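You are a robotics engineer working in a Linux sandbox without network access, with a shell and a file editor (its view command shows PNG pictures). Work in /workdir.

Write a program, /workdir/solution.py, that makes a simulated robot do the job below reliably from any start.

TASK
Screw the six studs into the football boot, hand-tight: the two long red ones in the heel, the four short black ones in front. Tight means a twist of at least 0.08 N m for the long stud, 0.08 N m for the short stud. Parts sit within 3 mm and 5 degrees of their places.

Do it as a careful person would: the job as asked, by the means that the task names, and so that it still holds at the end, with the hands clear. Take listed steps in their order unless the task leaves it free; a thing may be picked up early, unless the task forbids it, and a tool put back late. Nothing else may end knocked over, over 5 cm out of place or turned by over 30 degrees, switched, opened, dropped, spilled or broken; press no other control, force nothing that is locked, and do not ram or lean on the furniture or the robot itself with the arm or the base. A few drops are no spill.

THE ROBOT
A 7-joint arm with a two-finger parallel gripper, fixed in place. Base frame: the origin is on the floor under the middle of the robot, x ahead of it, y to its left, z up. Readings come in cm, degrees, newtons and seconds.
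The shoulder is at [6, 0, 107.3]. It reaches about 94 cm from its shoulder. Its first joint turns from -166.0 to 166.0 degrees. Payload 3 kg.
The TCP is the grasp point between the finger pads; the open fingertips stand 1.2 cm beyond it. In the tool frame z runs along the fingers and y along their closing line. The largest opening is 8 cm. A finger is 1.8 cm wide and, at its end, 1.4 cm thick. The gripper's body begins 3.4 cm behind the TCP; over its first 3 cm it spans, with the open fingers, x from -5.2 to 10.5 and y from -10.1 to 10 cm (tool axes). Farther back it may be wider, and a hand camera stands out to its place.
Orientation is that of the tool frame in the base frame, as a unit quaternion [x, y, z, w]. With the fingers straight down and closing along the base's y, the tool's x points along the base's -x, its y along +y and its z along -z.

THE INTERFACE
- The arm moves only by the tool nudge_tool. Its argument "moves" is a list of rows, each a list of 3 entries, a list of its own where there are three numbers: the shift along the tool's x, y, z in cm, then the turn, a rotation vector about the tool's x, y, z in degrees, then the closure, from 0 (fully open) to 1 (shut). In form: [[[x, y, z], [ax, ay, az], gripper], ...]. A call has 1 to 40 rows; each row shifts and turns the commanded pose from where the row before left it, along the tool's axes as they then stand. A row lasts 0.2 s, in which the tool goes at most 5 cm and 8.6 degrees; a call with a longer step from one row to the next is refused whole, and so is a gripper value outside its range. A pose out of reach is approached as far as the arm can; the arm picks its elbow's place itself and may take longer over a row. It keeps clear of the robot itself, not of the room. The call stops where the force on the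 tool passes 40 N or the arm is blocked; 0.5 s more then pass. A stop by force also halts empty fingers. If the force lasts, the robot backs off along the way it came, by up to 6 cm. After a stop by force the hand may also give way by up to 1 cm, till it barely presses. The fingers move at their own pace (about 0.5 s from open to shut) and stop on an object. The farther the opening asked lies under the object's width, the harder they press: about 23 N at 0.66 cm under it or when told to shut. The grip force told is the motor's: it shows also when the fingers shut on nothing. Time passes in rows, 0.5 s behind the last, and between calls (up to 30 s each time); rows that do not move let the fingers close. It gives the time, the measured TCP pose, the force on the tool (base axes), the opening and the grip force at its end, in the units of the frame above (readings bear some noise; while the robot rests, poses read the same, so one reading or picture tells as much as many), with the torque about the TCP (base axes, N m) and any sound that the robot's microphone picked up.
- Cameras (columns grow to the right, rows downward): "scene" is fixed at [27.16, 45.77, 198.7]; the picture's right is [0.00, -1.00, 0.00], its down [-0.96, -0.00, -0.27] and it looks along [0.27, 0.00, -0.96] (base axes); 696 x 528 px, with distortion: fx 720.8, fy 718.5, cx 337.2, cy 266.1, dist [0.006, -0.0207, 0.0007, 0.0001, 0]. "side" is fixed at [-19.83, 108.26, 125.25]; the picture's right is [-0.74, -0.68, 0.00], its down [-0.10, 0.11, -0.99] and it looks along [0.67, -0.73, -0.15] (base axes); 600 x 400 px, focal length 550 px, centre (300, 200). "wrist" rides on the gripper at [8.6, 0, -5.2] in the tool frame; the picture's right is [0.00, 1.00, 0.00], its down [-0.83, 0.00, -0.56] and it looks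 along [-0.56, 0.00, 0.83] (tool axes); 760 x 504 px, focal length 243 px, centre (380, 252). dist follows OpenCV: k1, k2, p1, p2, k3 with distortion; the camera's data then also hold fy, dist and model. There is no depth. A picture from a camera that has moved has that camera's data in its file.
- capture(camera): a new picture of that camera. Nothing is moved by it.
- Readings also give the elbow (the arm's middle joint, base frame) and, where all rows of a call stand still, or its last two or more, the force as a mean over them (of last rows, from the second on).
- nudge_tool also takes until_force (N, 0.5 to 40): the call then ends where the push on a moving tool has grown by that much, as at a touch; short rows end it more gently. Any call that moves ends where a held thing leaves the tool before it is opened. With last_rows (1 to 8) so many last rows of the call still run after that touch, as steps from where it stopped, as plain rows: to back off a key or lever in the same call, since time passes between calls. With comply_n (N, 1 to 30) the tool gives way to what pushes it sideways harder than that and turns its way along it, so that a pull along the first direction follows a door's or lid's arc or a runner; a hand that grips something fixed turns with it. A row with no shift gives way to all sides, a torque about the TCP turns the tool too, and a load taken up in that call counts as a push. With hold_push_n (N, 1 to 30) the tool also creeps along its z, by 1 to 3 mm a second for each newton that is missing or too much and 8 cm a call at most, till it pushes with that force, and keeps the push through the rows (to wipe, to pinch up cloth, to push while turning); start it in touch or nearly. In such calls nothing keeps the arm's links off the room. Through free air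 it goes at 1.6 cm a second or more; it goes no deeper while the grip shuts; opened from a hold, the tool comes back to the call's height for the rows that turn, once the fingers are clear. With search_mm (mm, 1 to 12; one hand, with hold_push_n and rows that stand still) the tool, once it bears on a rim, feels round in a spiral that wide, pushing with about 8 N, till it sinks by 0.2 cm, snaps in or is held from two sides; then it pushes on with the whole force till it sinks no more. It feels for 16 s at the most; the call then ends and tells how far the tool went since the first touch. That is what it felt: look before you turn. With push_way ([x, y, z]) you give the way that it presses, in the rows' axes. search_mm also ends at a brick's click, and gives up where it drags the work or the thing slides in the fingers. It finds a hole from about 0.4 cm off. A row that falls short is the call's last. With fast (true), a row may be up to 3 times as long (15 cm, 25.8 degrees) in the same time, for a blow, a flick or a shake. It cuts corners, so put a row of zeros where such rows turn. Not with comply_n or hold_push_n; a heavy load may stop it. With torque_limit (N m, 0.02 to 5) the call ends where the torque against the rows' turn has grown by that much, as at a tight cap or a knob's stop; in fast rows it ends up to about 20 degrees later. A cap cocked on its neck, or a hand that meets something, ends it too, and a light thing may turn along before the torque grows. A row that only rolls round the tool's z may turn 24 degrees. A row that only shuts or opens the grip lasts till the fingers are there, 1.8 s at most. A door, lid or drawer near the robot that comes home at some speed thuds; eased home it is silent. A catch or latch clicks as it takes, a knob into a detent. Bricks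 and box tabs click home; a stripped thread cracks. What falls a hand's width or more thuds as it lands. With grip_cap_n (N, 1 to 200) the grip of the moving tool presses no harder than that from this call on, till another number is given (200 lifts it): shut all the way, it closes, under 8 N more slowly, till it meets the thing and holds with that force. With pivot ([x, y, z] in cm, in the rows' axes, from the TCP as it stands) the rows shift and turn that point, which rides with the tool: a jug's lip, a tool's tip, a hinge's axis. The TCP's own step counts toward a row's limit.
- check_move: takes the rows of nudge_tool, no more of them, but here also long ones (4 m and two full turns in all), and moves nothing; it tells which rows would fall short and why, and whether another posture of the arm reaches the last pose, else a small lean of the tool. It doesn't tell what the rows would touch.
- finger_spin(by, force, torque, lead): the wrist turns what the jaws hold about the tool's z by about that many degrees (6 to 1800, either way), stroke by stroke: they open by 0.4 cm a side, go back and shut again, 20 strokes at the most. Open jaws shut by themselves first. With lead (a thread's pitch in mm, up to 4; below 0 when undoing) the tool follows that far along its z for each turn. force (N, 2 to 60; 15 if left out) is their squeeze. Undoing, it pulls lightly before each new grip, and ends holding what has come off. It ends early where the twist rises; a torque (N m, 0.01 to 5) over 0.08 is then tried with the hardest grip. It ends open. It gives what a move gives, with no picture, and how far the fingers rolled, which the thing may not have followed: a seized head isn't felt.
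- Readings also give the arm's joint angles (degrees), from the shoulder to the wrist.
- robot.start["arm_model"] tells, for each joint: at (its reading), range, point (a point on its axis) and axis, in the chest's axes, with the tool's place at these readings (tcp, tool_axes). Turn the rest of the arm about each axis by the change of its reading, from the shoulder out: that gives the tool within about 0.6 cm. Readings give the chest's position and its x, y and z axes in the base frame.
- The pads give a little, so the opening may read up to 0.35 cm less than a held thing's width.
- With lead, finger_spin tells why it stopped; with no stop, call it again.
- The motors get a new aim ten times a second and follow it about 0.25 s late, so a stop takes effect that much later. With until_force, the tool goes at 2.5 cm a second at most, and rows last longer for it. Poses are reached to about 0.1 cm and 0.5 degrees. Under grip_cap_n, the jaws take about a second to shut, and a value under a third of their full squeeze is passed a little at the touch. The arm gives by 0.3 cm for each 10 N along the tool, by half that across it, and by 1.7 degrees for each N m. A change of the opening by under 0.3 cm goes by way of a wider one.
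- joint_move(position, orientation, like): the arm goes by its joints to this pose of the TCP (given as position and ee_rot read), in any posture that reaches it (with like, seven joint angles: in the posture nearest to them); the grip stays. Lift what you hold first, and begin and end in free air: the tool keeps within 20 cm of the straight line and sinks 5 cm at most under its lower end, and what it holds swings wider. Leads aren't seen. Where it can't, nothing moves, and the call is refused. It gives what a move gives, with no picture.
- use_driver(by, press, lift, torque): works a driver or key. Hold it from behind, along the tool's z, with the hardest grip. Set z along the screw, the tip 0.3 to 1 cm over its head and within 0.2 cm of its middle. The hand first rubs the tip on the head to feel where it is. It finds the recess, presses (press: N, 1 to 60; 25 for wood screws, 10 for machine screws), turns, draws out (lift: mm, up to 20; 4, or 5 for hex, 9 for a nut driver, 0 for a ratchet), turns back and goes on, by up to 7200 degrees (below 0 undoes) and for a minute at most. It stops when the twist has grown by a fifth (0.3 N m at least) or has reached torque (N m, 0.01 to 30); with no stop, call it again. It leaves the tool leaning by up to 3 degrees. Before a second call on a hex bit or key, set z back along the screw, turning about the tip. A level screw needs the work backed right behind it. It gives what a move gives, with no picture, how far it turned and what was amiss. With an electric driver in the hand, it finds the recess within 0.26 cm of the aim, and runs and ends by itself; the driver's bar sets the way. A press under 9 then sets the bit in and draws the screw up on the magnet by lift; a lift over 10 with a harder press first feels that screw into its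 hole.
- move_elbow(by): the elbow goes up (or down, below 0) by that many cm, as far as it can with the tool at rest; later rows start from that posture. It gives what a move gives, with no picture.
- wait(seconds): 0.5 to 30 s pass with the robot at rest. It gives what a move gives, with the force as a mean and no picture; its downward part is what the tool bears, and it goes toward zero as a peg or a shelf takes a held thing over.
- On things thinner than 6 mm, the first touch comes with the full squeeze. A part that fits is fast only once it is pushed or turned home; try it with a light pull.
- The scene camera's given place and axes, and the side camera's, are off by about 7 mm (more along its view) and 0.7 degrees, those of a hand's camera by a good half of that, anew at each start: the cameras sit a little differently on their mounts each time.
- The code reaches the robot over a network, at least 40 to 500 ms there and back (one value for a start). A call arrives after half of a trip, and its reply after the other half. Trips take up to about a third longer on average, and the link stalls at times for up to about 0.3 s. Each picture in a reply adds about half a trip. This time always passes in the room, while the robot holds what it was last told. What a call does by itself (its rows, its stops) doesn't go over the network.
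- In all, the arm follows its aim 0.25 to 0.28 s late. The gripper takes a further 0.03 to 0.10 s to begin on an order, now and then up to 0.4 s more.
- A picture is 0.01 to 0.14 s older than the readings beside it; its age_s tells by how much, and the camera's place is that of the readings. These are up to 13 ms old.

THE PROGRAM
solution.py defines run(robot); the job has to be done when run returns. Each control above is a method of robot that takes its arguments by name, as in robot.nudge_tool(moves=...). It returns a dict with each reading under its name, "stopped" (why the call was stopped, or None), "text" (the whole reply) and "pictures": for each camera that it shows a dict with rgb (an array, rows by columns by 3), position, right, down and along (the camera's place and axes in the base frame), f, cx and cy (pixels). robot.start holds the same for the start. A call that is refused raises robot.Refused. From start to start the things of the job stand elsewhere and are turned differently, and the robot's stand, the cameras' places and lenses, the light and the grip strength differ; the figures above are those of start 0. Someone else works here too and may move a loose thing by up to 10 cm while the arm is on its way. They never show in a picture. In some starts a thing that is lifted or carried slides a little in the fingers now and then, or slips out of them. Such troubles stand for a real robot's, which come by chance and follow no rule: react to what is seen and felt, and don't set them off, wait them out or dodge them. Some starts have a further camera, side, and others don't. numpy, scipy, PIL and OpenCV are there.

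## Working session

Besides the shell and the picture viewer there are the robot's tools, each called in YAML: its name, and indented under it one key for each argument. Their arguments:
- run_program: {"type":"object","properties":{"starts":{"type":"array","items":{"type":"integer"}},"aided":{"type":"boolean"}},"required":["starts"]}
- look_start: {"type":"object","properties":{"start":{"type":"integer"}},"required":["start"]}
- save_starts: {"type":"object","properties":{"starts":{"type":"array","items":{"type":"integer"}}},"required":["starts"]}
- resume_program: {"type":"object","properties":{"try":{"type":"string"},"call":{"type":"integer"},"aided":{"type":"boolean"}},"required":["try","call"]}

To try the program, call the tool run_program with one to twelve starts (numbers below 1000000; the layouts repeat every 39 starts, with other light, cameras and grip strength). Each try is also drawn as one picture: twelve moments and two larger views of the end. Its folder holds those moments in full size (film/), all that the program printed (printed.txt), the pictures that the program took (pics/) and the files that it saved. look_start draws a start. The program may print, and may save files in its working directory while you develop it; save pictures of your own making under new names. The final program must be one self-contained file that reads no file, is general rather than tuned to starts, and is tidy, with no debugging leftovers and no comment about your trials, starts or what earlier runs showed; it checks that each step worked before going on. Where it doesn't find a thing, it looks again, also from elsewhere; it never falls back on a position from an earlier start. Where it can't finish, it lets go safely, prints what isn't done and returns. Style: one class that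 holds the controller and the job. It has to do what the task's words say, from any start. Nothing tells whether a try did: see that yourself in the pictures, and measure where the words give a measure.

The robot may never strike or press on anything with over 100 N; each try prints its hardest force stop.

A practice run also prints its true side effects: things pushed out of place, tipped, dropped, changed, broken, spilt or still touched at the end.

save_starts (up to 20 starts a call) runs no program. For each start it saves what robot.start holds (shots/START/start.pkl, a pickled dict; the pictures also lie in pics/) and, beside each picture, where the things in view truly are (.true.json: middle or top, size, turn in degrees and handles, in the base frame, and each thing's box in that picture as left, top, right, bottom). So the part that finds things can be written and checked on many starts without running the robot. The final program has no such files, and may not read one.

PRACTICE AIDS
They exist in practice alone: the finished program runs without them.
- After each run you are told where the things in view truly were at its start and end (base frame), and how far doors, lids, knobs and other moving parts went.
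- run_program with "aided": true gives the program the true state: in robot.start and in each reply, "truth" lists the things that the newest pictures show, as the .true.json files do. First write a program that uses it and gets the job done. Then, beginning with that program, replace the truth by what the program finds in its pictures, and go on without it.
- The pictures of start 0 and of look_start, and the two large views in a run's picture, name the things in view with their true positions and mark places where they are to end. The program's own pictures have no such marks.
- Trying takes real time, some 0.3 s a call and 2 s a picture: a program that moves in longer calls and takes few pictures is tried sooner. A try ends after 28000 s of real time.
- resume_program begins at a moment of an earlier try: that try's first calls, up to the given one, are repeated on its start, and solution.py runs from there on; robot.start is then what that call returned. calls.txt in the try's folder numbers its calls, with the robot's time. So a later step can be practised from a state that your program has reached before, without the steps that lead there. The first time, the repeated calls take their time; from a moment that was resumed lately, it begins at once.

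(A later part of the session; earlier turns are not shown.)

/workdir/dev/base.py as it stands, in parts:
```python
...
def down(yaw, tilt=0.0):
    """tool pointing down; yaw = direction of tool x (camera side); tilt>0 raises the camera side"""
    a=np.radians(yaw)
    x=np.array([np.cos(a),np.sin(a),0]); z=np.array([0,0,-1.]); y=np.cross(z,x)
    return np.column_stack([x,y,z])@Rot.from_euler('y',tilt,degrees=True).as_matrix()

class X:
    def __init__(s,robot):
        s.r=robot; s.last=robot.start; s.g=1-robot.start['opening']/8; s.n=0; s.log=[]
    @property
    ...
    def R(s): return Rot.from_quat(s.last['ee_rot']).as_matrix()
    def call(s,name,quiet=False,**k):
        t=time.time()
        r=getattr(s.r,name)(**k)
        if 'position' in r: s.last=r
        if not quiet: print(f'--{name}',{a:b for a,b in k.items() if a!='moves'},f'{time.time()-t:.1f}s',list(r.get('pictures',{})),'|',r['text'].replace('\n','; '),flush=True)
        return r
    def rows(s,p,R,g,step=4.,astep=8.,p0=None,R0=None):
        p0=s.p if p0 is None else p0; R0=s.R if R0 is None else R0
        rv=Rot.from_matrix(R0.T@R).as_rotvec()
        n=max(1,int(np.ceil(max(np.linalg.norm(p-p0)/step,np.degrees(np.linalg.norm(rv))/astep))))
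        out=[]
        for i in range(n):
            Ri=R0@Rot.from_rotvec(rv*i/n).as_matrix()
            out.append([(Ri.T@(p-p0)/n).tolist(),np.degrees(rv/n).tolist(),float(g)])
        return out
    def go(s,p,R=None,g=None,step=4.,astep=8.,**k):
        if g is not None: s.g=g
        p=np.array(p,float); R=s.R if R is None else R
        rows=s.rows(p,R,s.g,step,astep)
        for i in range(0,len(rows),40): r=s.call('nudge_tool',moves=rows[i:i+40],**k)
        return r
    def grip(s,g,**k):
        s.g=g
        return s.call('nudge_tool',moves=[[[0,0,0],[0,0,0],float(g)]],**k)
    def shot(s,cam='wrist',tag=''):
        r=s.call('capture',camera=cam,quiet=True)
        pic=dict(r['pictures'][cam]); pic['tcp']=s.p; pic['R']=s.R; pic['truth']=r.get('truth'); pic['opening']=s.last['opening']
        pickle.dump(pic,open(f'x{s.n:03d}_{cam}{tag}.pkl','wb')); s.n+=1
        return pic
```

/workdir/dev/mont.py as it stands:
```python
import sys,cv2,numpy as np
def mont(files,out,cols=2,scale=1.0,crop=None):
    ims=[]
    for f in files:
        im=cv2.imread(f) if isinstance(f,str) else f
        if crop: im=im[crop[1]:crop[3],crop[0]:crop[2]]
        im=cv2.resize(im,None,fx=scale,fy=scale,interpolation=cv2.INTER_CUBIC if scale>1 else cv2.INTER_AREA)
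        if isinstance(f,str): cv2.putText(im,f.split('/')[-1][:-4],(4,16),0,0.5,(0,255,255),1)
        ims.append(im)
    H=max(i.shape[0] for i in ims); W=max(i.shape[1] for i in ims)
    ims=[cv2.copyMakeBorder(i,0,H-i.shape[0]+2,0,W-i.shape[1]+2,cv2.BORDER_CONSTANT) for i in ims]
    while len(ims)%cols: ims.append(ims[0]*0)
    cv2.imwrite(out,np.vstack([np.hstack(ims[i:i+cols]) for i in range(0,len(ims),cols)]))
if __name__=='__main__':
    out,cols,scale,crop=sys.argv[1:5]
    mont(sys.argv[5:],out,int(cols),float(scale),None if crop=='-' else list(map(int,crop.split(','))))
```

View /workdir/tmp/a.png

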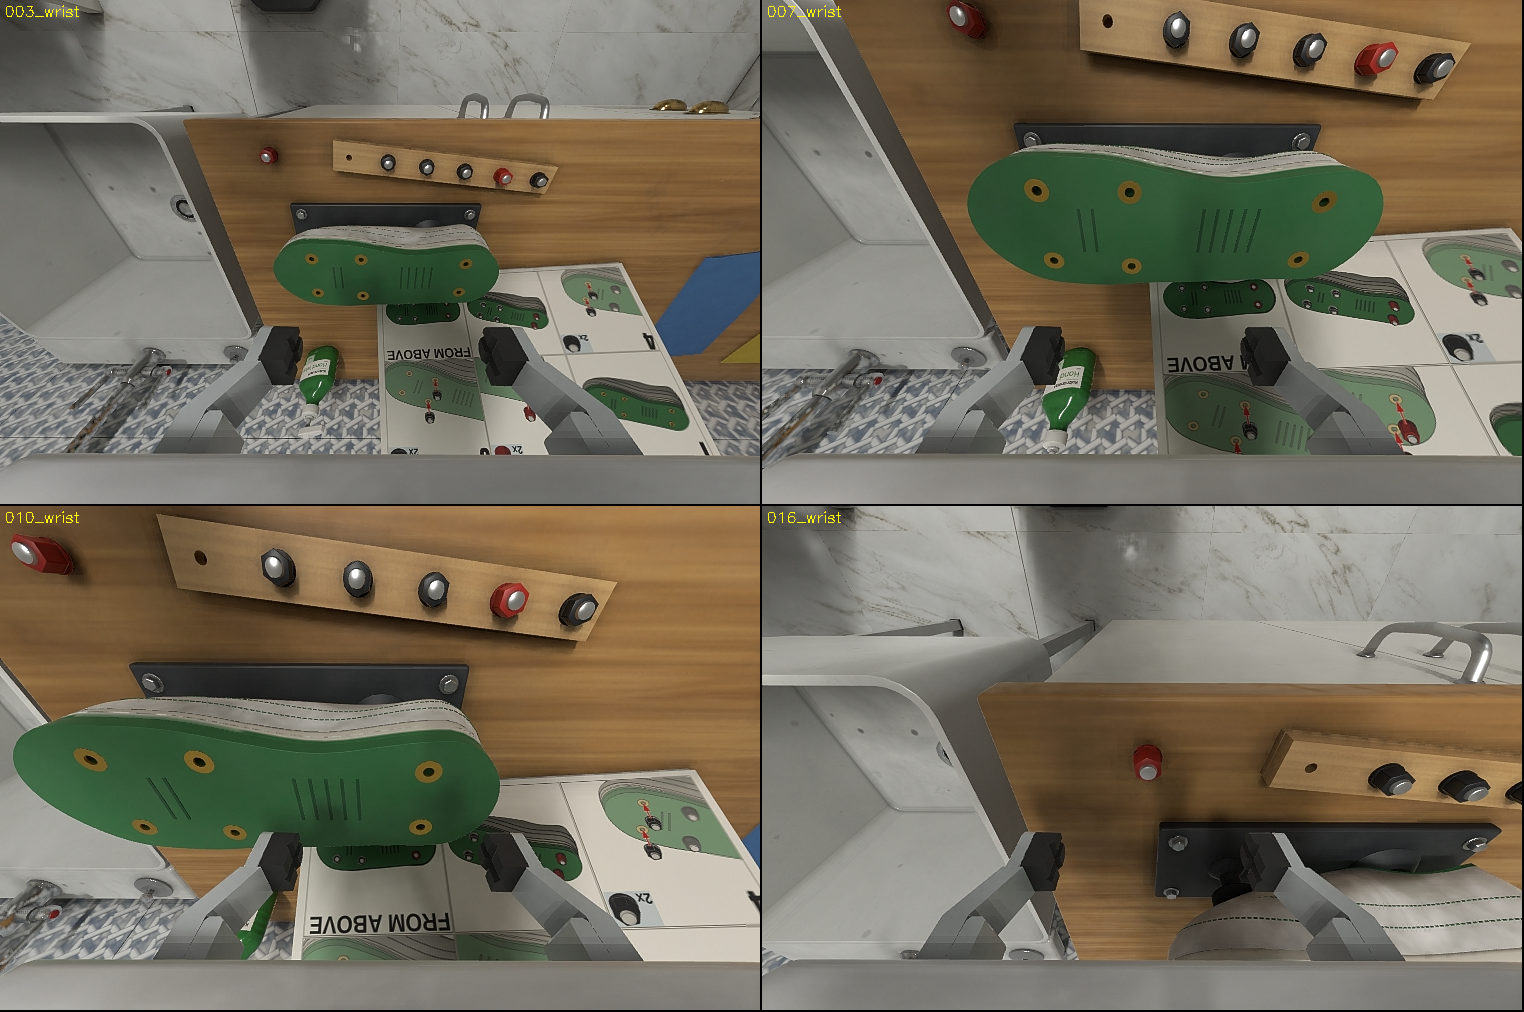

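View /workdir/tmp/b.png

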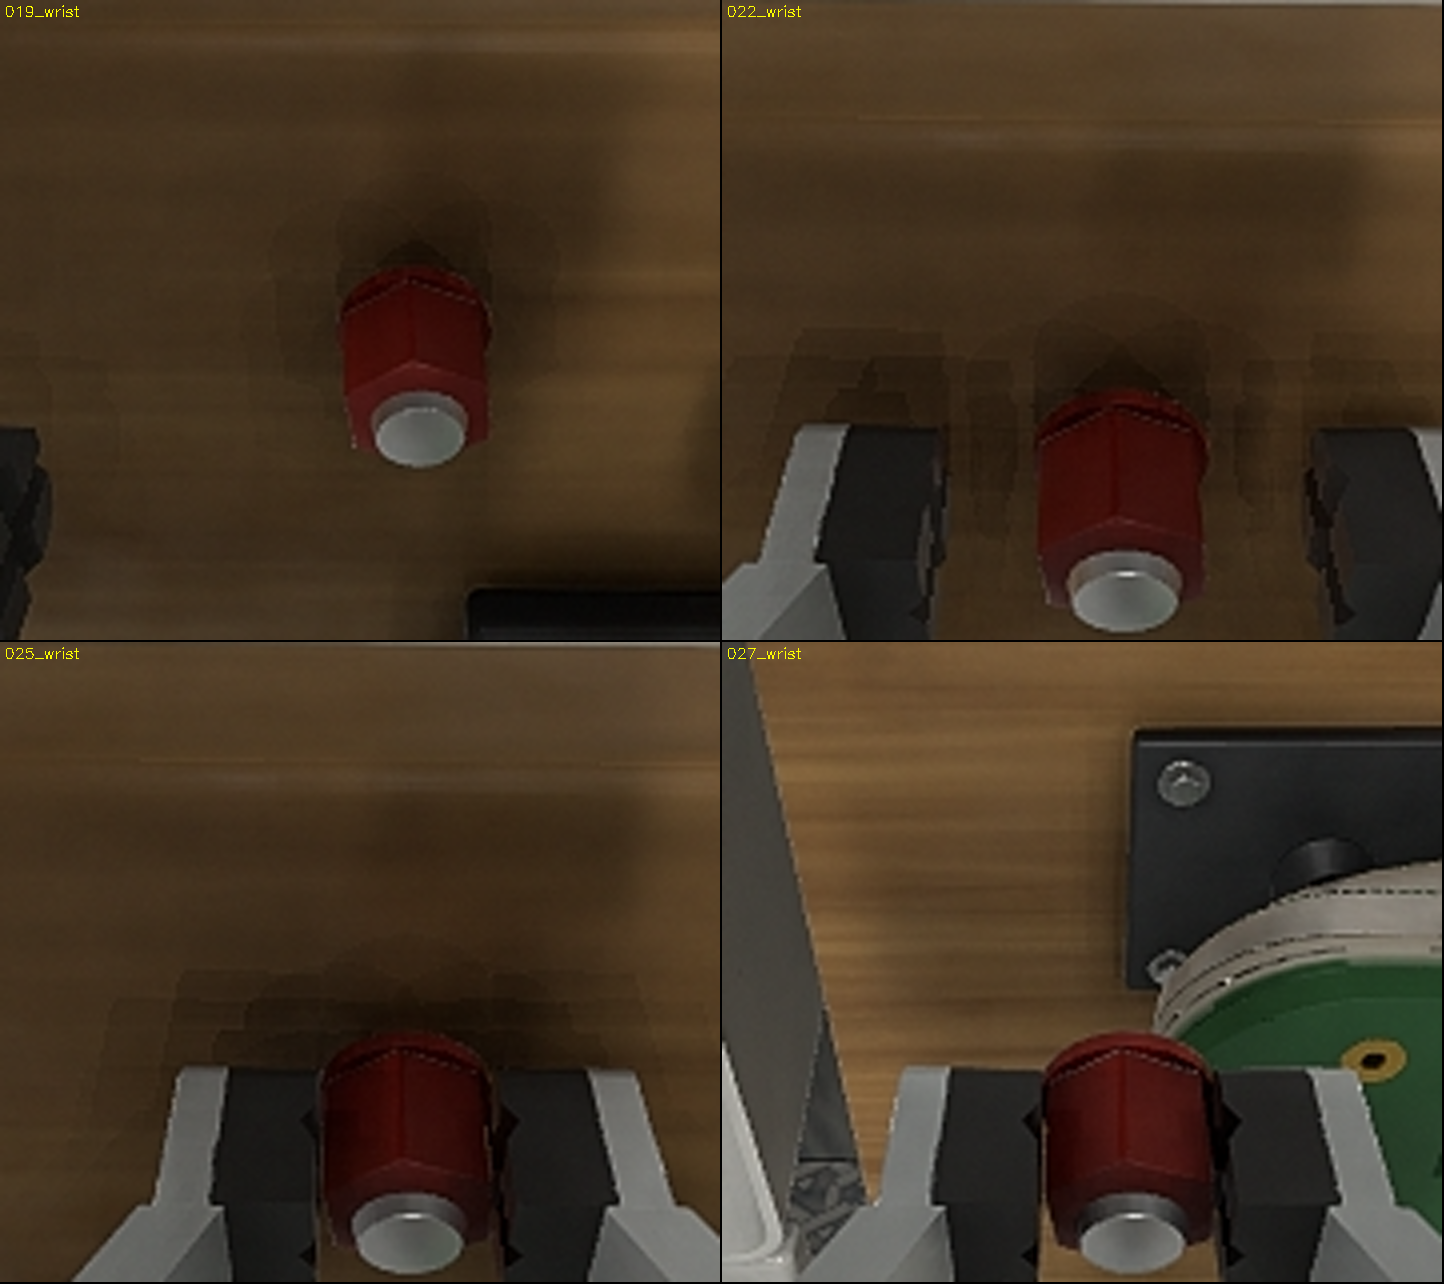

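View /workdir/tmp/c.png

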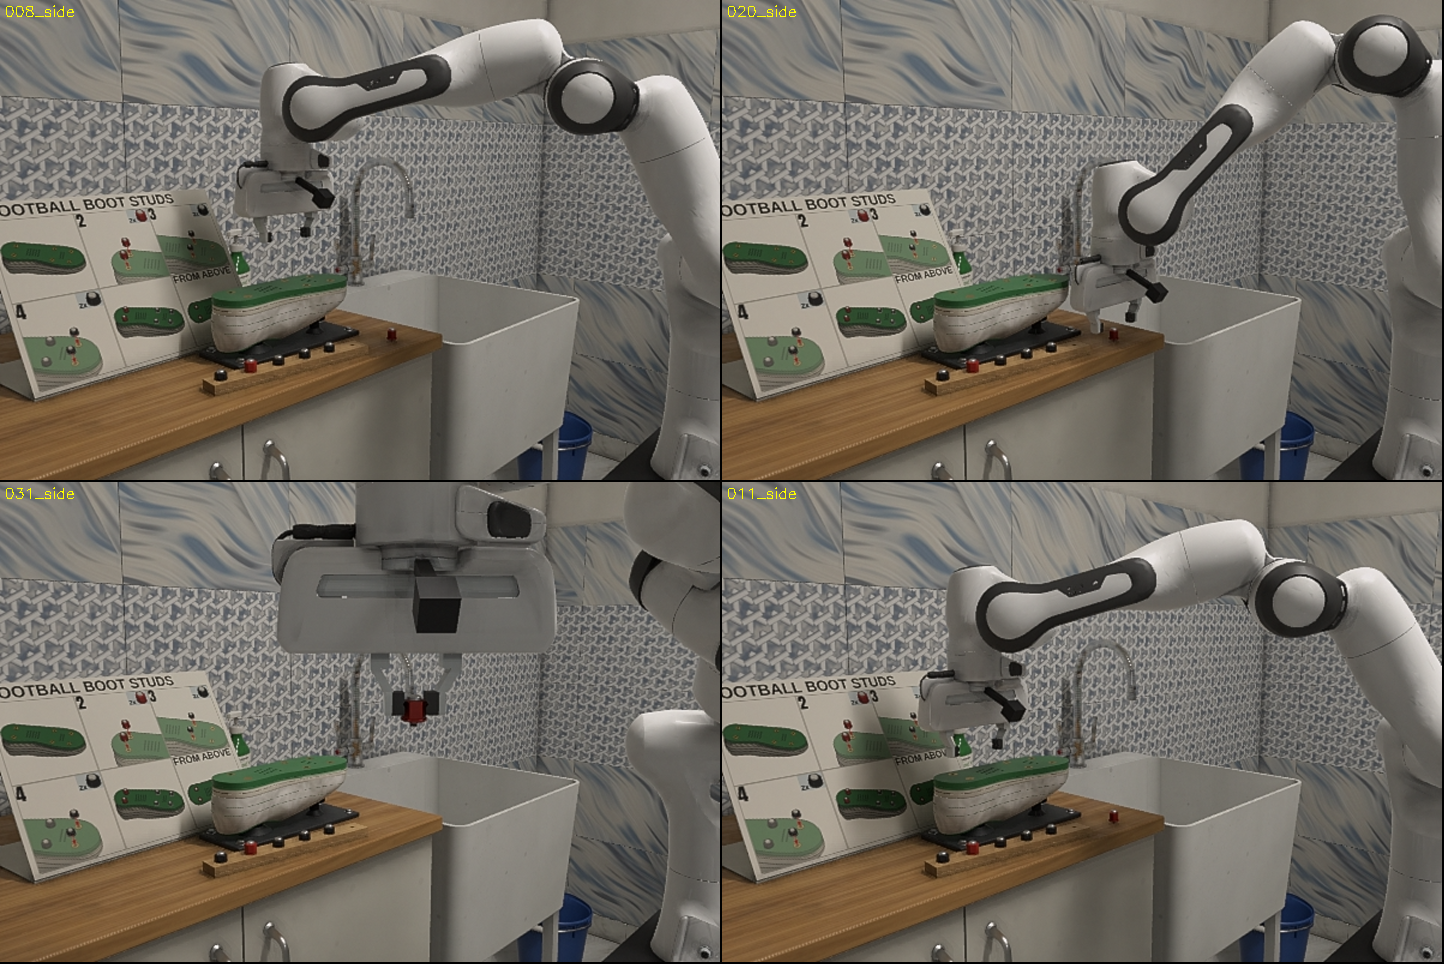

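```bash
cd /workdir; cat > dev/tri.py <<'EOF'
import pickle,numpy as np,cv2,glob
from scipy.optimize import least_squares
def load(f): return pickle.load(open(f,'rb'))
def M(p): return np.array([p['right'],p['down'],p['along']],float)
def ray(p,uv):
    d=M(p).T@np.array([(uv[0]-p['cx'])/p['f'],(uv[1]-p['cy'])/p.get('fy',p['f']),1]); return d/np.linalg.norm(d)
def proj(p,X):
    c=(np.atleast_2d(X)-p['position'])@M(p).T
    return np.c_[p['cx']+p['f']*c[:,0]/c[:,2],p['cy']+p.get('fy',p['f'])*c[:,1]/c[:,2]]
def tri(obs):
    A=np.zeros((3,3));b=np.zeros(3)
    for p,uv in obs:
        d=ray(p,uv);Q=np.eye(3)-np.outer(d,d);A+=Q;b+=Q@p['position']
    X=np.linalg.solve(A,b)
    return X,[np.round(proj(p,X)[0]-uv,1) for p,uv in obs]
def onz(p,uv,z):
    d=ray(p,uv); return p['position']+d*(z-p['position'][2])/d[2]
EOF
cd dev; python3 -c "
from tri import *
D='../runs/003_start0/'
a,b,c=[load(D+f'x00{i}_wrist.pkl') for i in (0,3,5)]
print({k:v for k,v in a.items() if k not in('rgb','truth')})
for p in (a,b,c): print(p['R'].T@(p['position']-p['tcp']), np.round(M(p)@p['R'],4).tolist())
A=[(311.5,259),(361,260),(466,264),(318,292.5),(363,296),(458,293)]
B=[(274.5,190.5),(367.5,192),(562,202),(292,260.5),(369.5,266),(536,260)]
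C=[(90,254),(199,256),(428.5,266),(144.5,321),(235,327),(420,321)]
for i in range(6): print(tri([(a,A[i]),(b,B[i]),(c,C[i])]))
for p in (a,b,c):
  im=p['rgb']; 
for uv in [(274,185),(300,220),(330,220),(100,100),(380,50),(415,28),(617,50)]: print(uv,b['rgb'][uv[1],uv[0]])
"

```

```text
{'position': array([ 46.4 ,  34.7 , 123.38]), 'right': array([ 1.9e-03,  1.0e+00, -2.0e-04]), 'down': array([ 0.8274, -0.0014,  0.5617]), 'along': array([ 0.5617, -0.0013, -0.8274]), 'f': 242.7, 'cx': 380.0, 'cy': 252.0, 'age_s': 0.103, 'tcp': array([ 54.96,  34.66, 118.24]), 'R': array([[-0.999998,  0.      , -0.002   ],
       [ 0.      ,  1.      ,  0.      ],
       [ 0.002   ,  0.      , -0.999998]]), 'opening': 8.0}
[ 8.57026287  0.04       -5.12286974] [[-0.0019, 1.0, 0.0002], [-0.8263, -0.0014, -0.5634], [-0.5634, -0.0013, 0.8263]]
[ 8.56953136 -0.01       -5.13431906] [[-0.001, 1.0, 0.0009], [-0.8267, -0.0004, -0.5627], [-0.5627, -0.0014, 0.8267]]
[ 8.5596513   0.02982565 -5.10434913] [[0.0007, 1.0, -0.0005], [-0.8277, 0.0003, -0.5614], [-0.5614, 0.0008, 0.8277]]
(array([ 62.93419016,  26.68782256, 100.3704179 ]), [array([ 0.2, -0.4]), array([-0.4,  0.1]), array([0.1, 0.8])])
(array([ 63.03126527,  32.46795573, 100.41721513]), [array([ 0.2, -0.6]), array([-0.3,  0.3]), array([-0.2,  1. ])])
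(array([ 63.65743417,  44.79748346, 100.44224575]), [array([-0.2, -0.3]), array([-0. , -0.2]), array([0.3, 0.9])])
(array([ 68.31098251,  26.65502697, 100.36040203]), [array([ 0.1, -0.2]), array([-0.4, -0.3]), array([0.3, 0.7])])
(array([ 68.83619777,  32.44579377, 100.41642283]), [array([ 0.1, -0.5]), array([-0.2,  0.2]), array([0. , 0.7])])
(array([ 68.21315747,  44.72745474, 100.47881301]), [array([ 0.4, -0.8]), array([-0.8,  0. ]), array([-0.2,  1.6])])
(274, 185) [122 104  59]
(300, 220) [44 79 49]
(330, 220) [33 61 37]
(100, 100) [74 70 61]
(380, 50) [163 134  93]
(415, 28) [187 186 183]
(617, 50) [167  65  60]
```

```bash
cd /workdir; python3 - <<'EOF'
s=open('dev/base.py').read()
s=s.replace("s.n=0; s.log=[]","s.n=0; s.log=[]; s.cp=s.p; s.cR=s.R")
s=s.replace("p0=s.p if p0 is None else p0; R0=s.R if R0 is None else R0","p0=s.cp if p0 is None else p0; R0=s.cR if R0 is None else R0")
s=s.replace("R=s.R if R is None else R\n","R=s.cR if R is None else R\n")
s=s.replace("""        for i in range(0,len(rows),40): r=s.call('nudge_tool',moves=rows[i:i+40],**k)
        return r""","""        for i in range(0,len(rows),40): r=s.call('nudge_tool',moves=rows[i:i+40],**k)
        print('   err',np.round(s.p-p,2),np.round(np.degrees(Rot.from_matrix(s.R@R.T).as_rotvec()),2),r['stopped'])
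        s.cp,s.cR=p,R
        return r
    def sync(s): s.cp,s.cR=s.p,s.R""")
s=s.replace("r['text'].replace('\\n','; ')","'; '.join(l for l in r['text'].split('\\n') if not l.startswith(('chest','elbow','joints allow')))")
open('dev/base.py','w').write(s)
EOF
cat > dev/e2.py <<'EOF'
def run(robot):
    x=X(robot)
    x.go([35,37,125],down(180))
    c=np.array([65.8,35,0])
    for yaw,dx,dy,z in [(180,0,0,112),(180,4,0,108),(130,0,0,112),(90,0,0,114),(230,0,0,112),(270,0,0,114)]:
        x.go(c+[dx,dy,z],down(yaw)); x.shot(); x.shot('side')
    x.go(c+[0,0,112],down(180,20)); x.shot()
    x.go(c+[0,0,112],down(180,-20)); x.shot()
    x.go(c+[0,0,112],down(180))
    x.call('wait',seconds=1); x.call('wait',seconds=2)
    for i in range(4): x.go(x.cp+[0.03,0,0])
    for i in range(4): x.go(x.cp+[0,-0.05,0])
    for i in range(3): x.go(x.cp+[0,0,0.1])
    x.go([25,45,120],down(135)); 
    x.go([25,55,120],down(225)); x.shot('side')
    x.go([25,55,120],down(315)); x.shot('side'); x.shot('scene')
    x.go([25,55,120],down(225),g=1); x.shot('side'); x.shot()
    x.go([25,55,120],down(225),g=0.6); x.shot()
EOF
cat dev/base.py dev/e2.py > solution.py
```

```text
(no output)
```

run_program:
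  starts: [0]
  aided: true

```text
start 0: the program ran to its end; ended at 64 s after 48 calls; force stops 0; side effects: none; picture: runs/004_start0/film.png
truly, at the start (base frame, cm): long stud middle [55.3, 50.1, 92.3], turned -96.0 degrees; long stud middle [53.1, 19.9, 91.2], turned -24.0 degrees; short stud middle [55.9, 55.0, 92.0], turned -96.0 degrees; short stud middle [54.8, 45.1, 92.0], turned -96.0 degrees; short stud middle [54.3, 40.1, 92.0], turned -96.0 degrees; short stud middle [53.7, 35.2, 92.0], turned -96.0 degrees
truly, at the end (base frame, cm): long stud middle [55.3, 50.1, 92.3], turned -96.0 degrees; long stud middle [53.1, 19.9, 91.2], turned -24.0 degrees; short stud middle [55.9, 55.0, 92.0], turned -96.0 degrees; short stud middle [54.8, 45.1, 92.0], turned -96.0 degrees; short stud middle [54.3, 40.1, 92.0], turned -96.0 degrees; short stud middle [53.7, 35.2, 92.0], turned -96.0 degrees; stud block middle [54.5, 42.6, 90.8], turned -96.0 degrees
truly, parts that move: soap dispenser pump slides from 0 (shut) to 13 (open) mm: -0 at the start, -0 to -0 on the way, -0 at the end
0.23  0.   -0.23] None
--nudge_tool {} 0.6s [] | clock: 45.3; position: [65.98, 34.75, 111.93]; ee_rot: [0.002, 1.0, -0.002, 0.0]; ft_force: [-1.1, -0.5, -1.0]; moment: [-0.02, -0.02, -0.01]; opening: 8.0; grip_force: 0.0; joint angles: [37.0, 26.3, -9.2, 75.2, 3.9, 78.9, 28.2]
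   err [ 0.06 -0.05 -0.17] [-0.23  0.   -0.23] None
--nudge_tool {} 1.4s [] | clock: 46.3; position: [65.97, 34.77, 112.02]; ee_rot: [0.002, 1.0, -0.002, 0.0]; ft_force: [0.0, 0.7, -0.8]; moment: [-0.03, -0.02, 0.02]; opening: 8.0; grip_force: 0.0; joint angles: [37.0, 26.3, -9.2, 75.1, 3.9, 79.0, 28.2]
   err [ 0.05 -0.03 -0.18] [-0.23  0.   -0.23] None
--nudge_tool {} 0.8s [] | clock: 47.3; position: [65.86, 34.76, 112.13]; ee_rot: [0.002, 1.0, -0.002, 0.0]; ft_force: [0.5, 0.1, 0.2]; moment: [0.04, 0.01, 0.0]; opening: 8.0; grip_force: 0.1; joint angles: [37.0, 26.1, -9.1, 75.2, 3.9, 79.1, 28.3]
   err [-0.06 -0.04 -0.17] [-0.23  0.   -0.23] None
--nudge_tool {} 2.2s [] | clock: 50.3; position: [25.06, 45.23, 119.9]; ee_rot: [0.386, 0.923, 0.001, 0.001]; ft_force: [0.4, 0.3, 0.2]; moment: [0.0, 0.06, -0.02]; opening: 8.0; grip_force: 0.1; joint angles: [59.5, -13.1, 6.9, 114.2, 1.4, 78.7, 111.3]
   err [ 0.06  0.23 -0.1 ] [ 0.06 -0.15 -0.39] None
--nudge_tool {} 1.7s [] | clock: 53.5; position: [25.04, 55.03, 119.91]; ee_rot: [-0.383, 0.924, -0.001, -0.002]; ft_force: [-0.7, -0.2, 0.6]; moment: [0.01, 0.01, -0.03]; opening: 8.0; grip_force: 0.1; joint angles: [62.5, 3.8, 8.7, 94.9, -0.5, 81.6, 26.2]
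   err [ 0.04  0.03 -0.09] [-0.19  0.17  0.03] None
--nudge_tool {} 2.1s [] | clock: 57.1; position: [24.96, 54.99, 119.89]; ee_rot: [0.925, -0.379, 0.0, 0.0]; ft_force: [-1.0, -0.7, 0.8]; moment: [-0.01, 0.02, -0.01]; opening: 8.0; grip_force: 0.0; joint angles: [58.8, 3.6, 12.6, 95.4, -0.8, 81.2, -63.9]
   err [-0.04 -0.01 -0.11] [0.   0.   0.44] None
--nudge_tool {} 2.1s [] | clock: 61.1; position: [24.89, 55.0, 119.98]; ee_rot: [-0.384, 0.924, 0.0, 0.001]; ft_force: [0.2, -0.5, 0.2]; moment: [0.0, 0.01, 0.0]; opening: 0.0; grip_force: 16.4; joint angles: [59.3, 3.5, 12.2, 95.3, -0.9, 81.2, 26.6]
   err [-0.11  0.   -0.02] [ 0.04 -0.11  0.13] None
--nudge_tool {} 1.0s [] | clock: 63.1; position: [24.89, 55.0, 119.98]; ee_rot: [-0.385, 0.923, -0.001, 0.001]; ft_force: [0.0, -0.6, 0.0]; mean force: [0.02, 0.24, -0.04]; moment: [0.0, 0.01, 0.03]; opening: 3.21; grip_force: 0.0; joint angles: [59.3, 3.5, 12.2, 95.3, -0.9, 81.2, 26.4]
   err [-0.11  0.   -0.02] [-0.06 -0.15  0.28] None
```

```bash
cd /workdir; grep -v "^--nudge" runs/004_start0/printed.txt | cut -c1-250; grep -o "position: [^;]*" runs/004_start0/printed.txt | sed -n 10,24p; ls runs/004_start0/pics/*.png | tr '\n' ' '; P=runs/004_start0/pics; python3 dev/mont.py tmp/a.png 3 0.8 - $(ls $P/*_wrist.png | sed -n 2,10p); python3 dev/mont.py tmp/b.png 2 1.3 - $(ls $P/*_side.png | tail -3) $(ls $P/*_scene.png | tail -1)
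```

```text
   err [-0.13  0.15  0.05] [0. 0. 0.] None
   err [-0.01  0.02 -0.11] [0.   0.11 0.  ] None
   err [-0.14  0.19 -0.07] [0.   0.11 0.  ] None
   err [-0.16  0.09  0.  ] [ 0.05  0.1  -0.05] None
   err [-0.12  0.03 -0.07] [ 0.24 -0.08  0.  ] None
   err [ 0.03 -0.11  0.05] [0.   0.   0.16] None
   err [-0.05  0.02 -0.06] [-0.   -0.16  0.16] None
   err [-0.14 -0.03 -0.17] [ 0.32 -0.19 -0.17] None
   err [0.05 0.01 0.06] [-0.13  0.08  0.09] None
   err [-0.02  0.    0.04] [-0.11 -0.11 -0.23] None
--wait {'seconds': 1} 1.0s [] | clock: 33.6; position: [65.79, 34.96, 111.96]; ee_rot: [0.002, 1.0, -0.002, 0.0]; ft_force: [0.1, 0.4, 0.0]; mean force: [0.11, -0.03, -0.22]; moment: [-0.03, -0.01, 0.0]; opening: 8.0; grip_force: 0.1; joint angles: [
--wait {'seconds': 2} 2.1s [] | clock: 36.3; position: [65.79, 34.96, 111.96]; ee_rot: [0.002, 1.0, -0.002, 0.0]; ft_force: [0.4, -0.2, -0.4]; mean force: [-0.06, -0.09, -0.03]; moment: [0.05, -0.01, 0.02]; opening: 8.0; grip_force: 0.1; joint angles
   err [-0.04 -0.04 -0.04] [-0.23  0.   -0.23] None
   err [-0.07 -0.04 -0.04] [-0.23  0.   -0.23] None
   err [-0.02 -0.03 -0.09] [-0.23  0.   -0.23] None
   err [-0.05 -0.03 -0.09] [-0.23  0.   -0.23] None
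   err [-0.05  0.02 -0.09] [-0.23  0.   -0.23] None
   err [-0.04 -0.02 -0.05] [-0.23  0.   -0.23] None
   err [-0.04  0.03 -0.06] [-0.23  0.   -0.23] None
   err [ 0.06 -0.05 -0.08] [-0.23  0.   -0.23] None
   err [ 0.06 -0.05 -0.17] [-0.23  0.   -0.23] None
   err [ 0.05 -0.03 -0.18] [-0.23  0.   -0.23] None
   err [-0.06 -0.04 -0.17] [-0.23  0.   -0.23] None
   err [ 0.06  0.23 -0.1 ] [ 0.06 -0.15 -0.39] None
   err [ 0.04  0.03 -0.09] [-0.19  0.17  0.03] None
   err [-0.04 -0.01 -0.11] [0.   0.   0.44] None
   err [-0.11  0.   -0.02] [ 0.04 -0.11  0.13] None
   err [-0.11  0.   -0.02] [-0.06 -0.15  0.28] None
position: [65.78, 35.0, 112.04]
position: [65.79, 34.96, 111.96]
position: [65.79, 34.96, 111.96]
position: [65.79, 34.96, 111.96]
position: [65.79, 34.96, 111.96]
position: [65.87, 34.97, 111.91]
position: [65.87, 34.97, 111.91]
position: [65.87, 34.97, 111.91]
position: [65.88, 34.88, 111.95]
position: [65.88, 34.88, 111.94]
position: [65.98, 34.75, 111.92]
position: [65.98, 34.75, 111.93]
position: [65.97, 34.77, 112.02]
position: [65.86, 34.76, 112.13]
position: [25.06, 45.23, 119.9]
runs/004_start0/pics/000_scene.png runs/004_start0/pics/000_side.png runs/004_start0/pics/000_wrist.png runs/004_start0/pics/004_wrist.png runs/004_start0/pics/005_side.png runs/004_start0/pics/007_wrist.png runs/004_start0/pics/008_side.png runs/004_start0/pics/011_wrist.png runs/004_start0/pics/012_side.png runs/004_start0/pics/014_wrist.png runs/004_start0/pics/015_side.png runs/004_start0/pics/018_wrist.png runs/004_start0/pics/019_side.png runs/004_start0/pics/021_wrist.png runs/004_start0/pics/022_side.png runs/004_start0/pics/025_wrist.png runs/004_start0/pics/027_wrist.png runs/004_start0/pics/048_side.png runs/004_start0/pics/050_side.png runs/004_start0/pics/051_scene.png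 runs/004_start0/pics/053_side.png runs/004_start0/pics/054_wrist.png runs/004_start0/pics/057_wrist.png 
```

View /workdir/tmp/b.png

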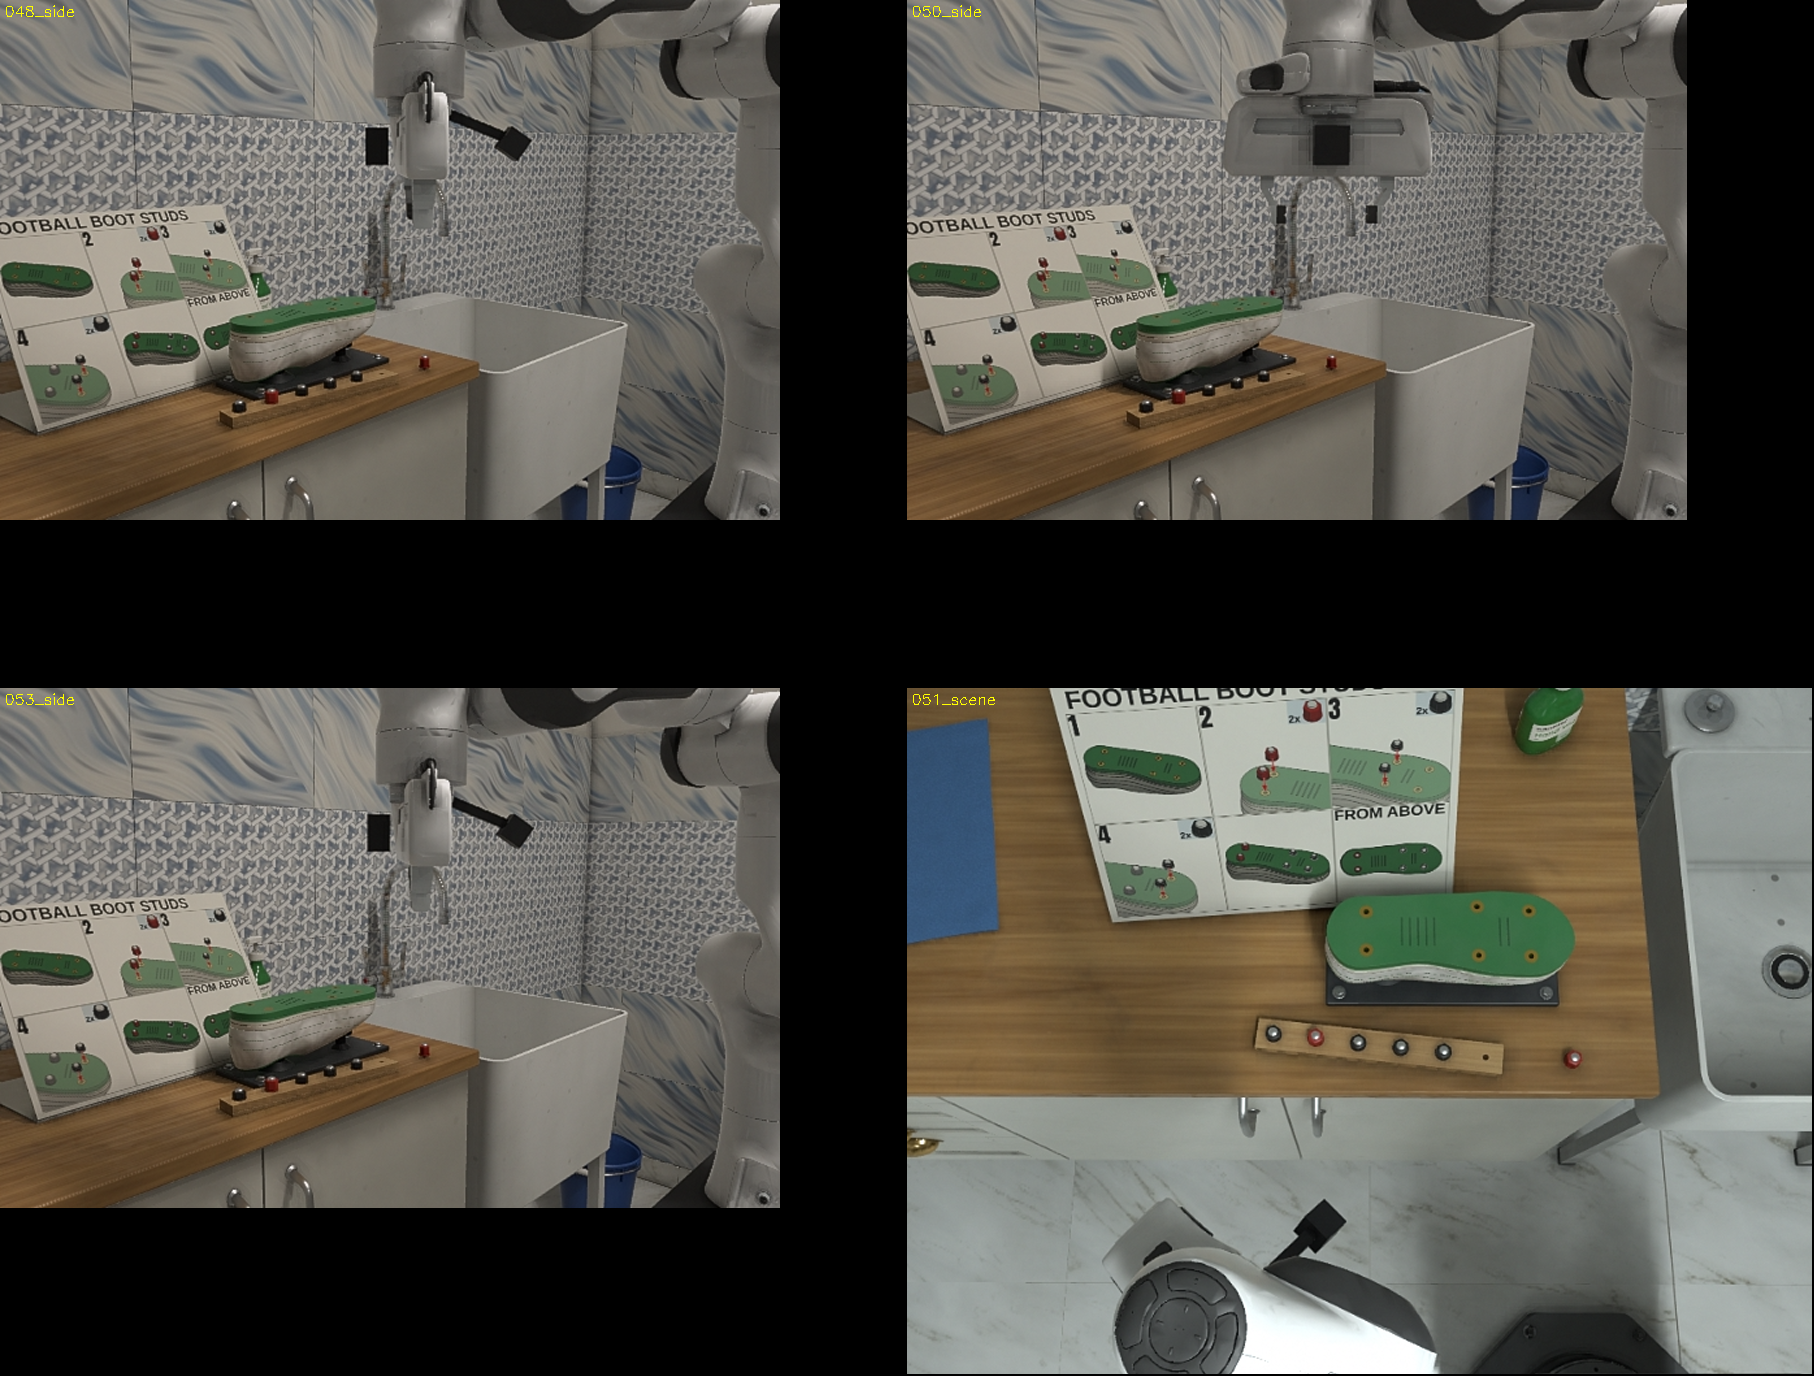

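```bash
cd /workdir/dev; ls ../runs/004_start0/*.pkl | xargs -n1 basename | tr '\n' ' '; cat > handshape.py <<'EOF'
from tri import *
D='../runs/004_start0/'
def rect(p,a,b,rng,s=28):
    U,V=np.meshgrid(np.arange(rng[0],rng[1],1/s),np.arange(rng[2],rng[3],1/s))
    P=p['tcp']+U.reshape(-1,1)*p['R'][:,a]+V.reshape(-1,1)*p['R'][:,b]
    uv=proj(p,P).astype(np.float32).reshape(*U.shape,2)
    im=cv2.remap(p['rgb'][:,:,::-1].copy(),uv[...,0],uv[...,1],cv2.INTER_CUBIC)
    im=np.clip(im.astype(float)*1.5,0,255).astype(np.uint8)
    for u in range(rng[0],rng[1],2):
        cv2.line(im,((u-rng[0])*s,0),((u-rng[0])*s,im.shape[0]),(0,200,200) if u else (0,0,255),1); cv2.putText(im,str(u),((u-rng[0])*s,12),0,.4,(255,0,0))
    for u in range(rng[2],rng[3],2):
        cv2.line(im,(0,(u-rng[2])*s),(im.shape[1],(u-rng[2])*s),(0,200,200) if u else (0,0,255),1); cv2.putText(im,str(u),(0,(u-rng[2])*s),0,.4,(255,0,0))
    return im
a=load(D+'x017_side.pkl'); b=load(D+'x015_side.pkl')
cv2.imwrite('../tmp/a.png',np.hstack([rect(a,0,2,(-10,14,-20,4)),rect(b,1,2,(-14,14,-20,4))]))
EOF
python3 handshape.py
```

```text
x000_wrist.pkl x001_side.pkl x002_wrist.pkl x003_side.pkl x004_wrist.pkl x005_side.pkl x006_wrist.pkl x007_side.pkl x008_wrist.pkl x009_side.pkl x010_wrist.pkl x011_side.pkl x012_wrist.pkl x013_wrist.pkl x014_side.pkl x015_side.pkl x016_scene.pkl x017_side.pkl x018_wrist.pkl x019_wrist.pkl 
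```

View /workdir/tmp/a.png

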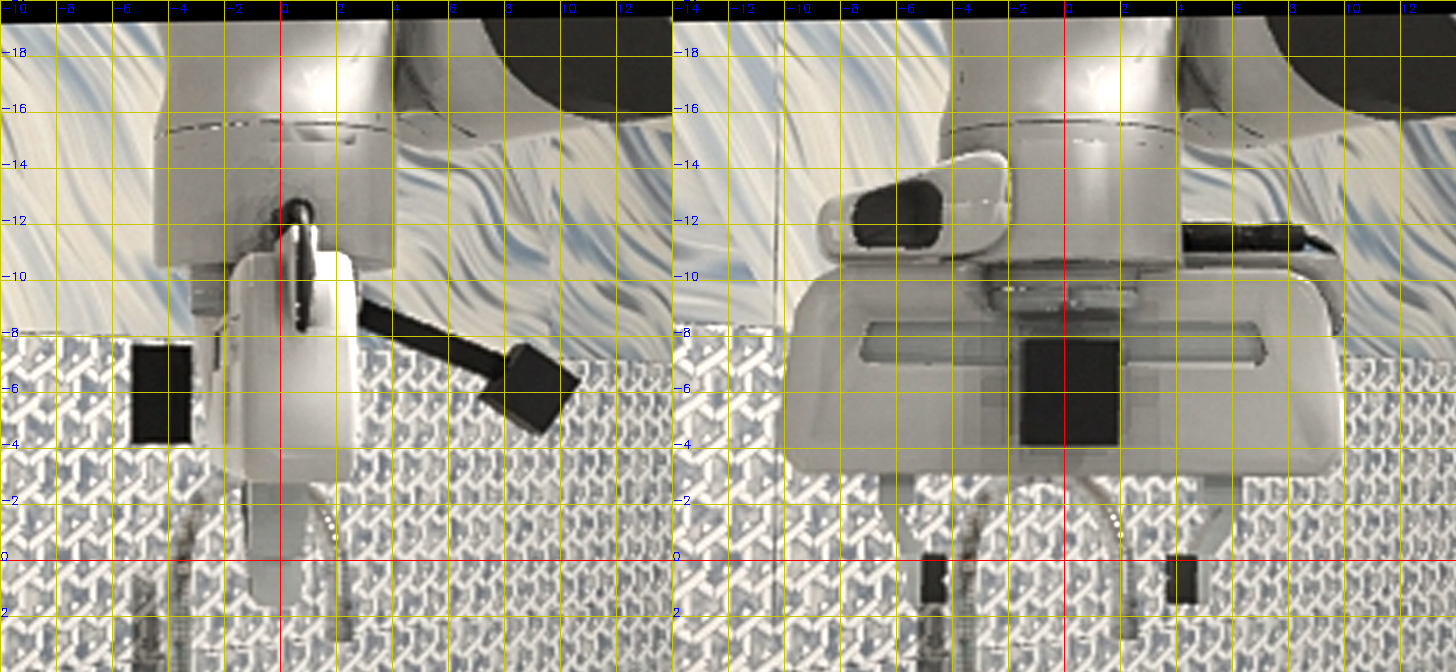

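```bash
cd /workdir/dev; cat > ba.py <<'EOF'
from tri import *
from scipy.spatial.transform import Rotation as Rot
D='../runs/004_start0/'
P=[load(D+f'x{i:03d}_wrist.pkl') for i in (0,2,4,6,8,10,12,13)]
H0=np.array([[62.93,26.69,100.4],[63.03,32.47,100.4],[63.66,44.8,100.4],[68.31,26.65,100.4],[68.84,32.45,100.4],[68.21,44.73,100.4]])
def patch(p,c,r=1.8,s=20):
    g=np.arange(-r*s,r*s+1)/s
    U,V=np.meshgrid(g,g)
    uv=proj(p,c+np.c_[U.ravel(),V.ravel(),0*U.ravel()]).astype(np.float32).reshape(*U.shape,2)
    return cv2.remap(p['rgb'],uv[...,0],uv[...,1],cv2.INTER_LINEAR),U,V
obs=[];rows=[]
for i,p in enumerate(P):
    row=[]
    for j,h in enumerate(H0):
        im,U,V=patch(p,h); row.append(im)
        f=im.astype(float); g=(f[...,0]-f[...,1])/(f[...,0]+f[...,1]+1)
        m=(g>-0.1).astype(np.uint8)
        cs,_=cv2.findContours(m,cv2.RETR_EXTERNAL,cv2.CHAIN_APPROX_NONE)
        if not cs: continue
        c=min(cs,key=lambda c:abs(cv2.contourArea(c)-np.pi*16**2))
        mm=cv2.moments(c); 
        if mm['m00']==0: continue
        r=np.sqrt(mm['m00']/np.pi)/20
        if .6<r<.95:
            X=h+[mm['m10']/mm['m00']/20-1.8,mm['m01']/mm['m00']/20-1.8,0]
            obs.append((i,j,proj(p,X)[0],r))
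    rows.append(np.hstack(row))
cv2.imwrite('../tmp/a.png',cv2.resize(np.vstack(rows)[:,:,::-1],None,fx=1.6,fy=1.6))
print(len(obs),np.mean([o[3] for o in obs]))
def corr(p,v):
    q=dict(p); m=M(p); q['position']=p['position']+m.T@v[:3]; m2=Rot.from_rotvec(v[3:6]).as_matrix().T@m
    q['right'],q['down'],q['along']=m2; q['f']=p['f']*(1+v[6]); q['cx']=p['cx']+v[7]; q['cy']=p['cy']+v[8]
    return q
for name,use,pri in [('all',range(8),[.4]*3+[.01]*3+[1e-6,1e-6,1e-6]),('all+f',range(8),[.4]*3+[.01]*3+[.02,1,1]),('all+half',range(8),[.4]*3+[.01]*3+[1e-6,1,1]),('yaw only',[0,1,3,5],[.4]*3+[.01]*3+[1e-6,1e-6,1e-6])]:
    def res(v):
        Q=[corr(p,v[:9]) for p in P]; H=v[9:].reshape(6,3)
        return np.r_[np.concatenate([proj(Q[i],H[j])[0]-uv for i,j,uv,r in obs if i in use])/0.2,v[:9]/pri]
    s=least_squares(res,np.r_[np.zeros(9),H0.ravel()],x_scale='jac')
    v=s.x; print(name,np.round(v[:3],3),np.round(np.degrees(v[3:6]),3),np.round(v[6:9],4),'rms',np.sqrt(np.mean(s.fun[:-9]**2))*.2)
    print(np.round(v[9:].reshape(6,3),3))
    C=np.linalg.inv(s.jac.T@s.jac); print(np.round(np.sqrt(np.diag(C))[:12],4))
EOF
python3 ba.py
```

```text
48 0.7576088165032565
all [-0.421 -0.137 -0.587] [ 0.027  0.069 -0.38 ] [-0. -0.  0.] rms 2.2146235216310783
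[[ 62.531  26.228 100.752]
 [ 62.611  32.    100.75 ]
 [ 63.17   44.347 100.765]
 [ 67.893  26.24  100.763]
 [ 68.678  31.96  100.727]
 [ 67.704  44.358 100.755]]
[0.0184 0.0157 0.0162 0.0007 0.0009 0.001  0.     0.     0.     0.01
 0.0128 0.0202]
all+f [-0.412 -0.116 -0.627] [-0.221 -0.556 -0.257] [ 2.0000e-03 -2.7364e+00  1.3024e+00] rms 2.2031698506077806
[[ 62.49   26.251 100.788]
 [ 62.605  32.024 100.759]
 [ 63.223  44.315 100.778]
 [ 67.863  26.235 100.777]
 [ 68.672  31.967 100.726]
 [ 67.717  44.306 100.793]]
[0.0186 0.0162 0.0381 0.0022 0.0014 0.001  0.0032 0.263  0.5003 0.0128
 0.0236 0.0276]
all+half [-0.413 -0.117 -0.606] [-0.166 -0.554 -0.255] [ 0.     -2.7278  1.0993] rms 2.2032796310804743
[[ 62.485  26.239 100.777]
 [ 62.6    32.019 100.747]
 [ 63.22   44.328 100.766]
 [ 67.866  26.222 100.765]
 [ 68.677  31.962 100.712]
 [ 67.72   44.319 100.78 ]]
[0.0185 0.0161 0.0175 0.0014 0.0014 0.001  0.     0.262  0.3664 0.0109
 0.013  0.0205]
yaw only [-0.455 -0.395 -0.191] [ 0.058 -0.001 -0.144] [ 0. -0. -0.] rms 0.136815975213753
[[ 62.504  26.224 100.288]
 [ 62.605  31.984 100.276]
 [ 63.212  44.338 100.288]
 [ 67.863  26.212 100.295]
 [ 68.384  31.968 100.283]
 [ 67.745  44.328 100.275]]
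[0.026  0.2243 0.331  0.0008 0.0012 0.0029 0.     0.     0.     0.0243
 0.0183 0.4004]
```

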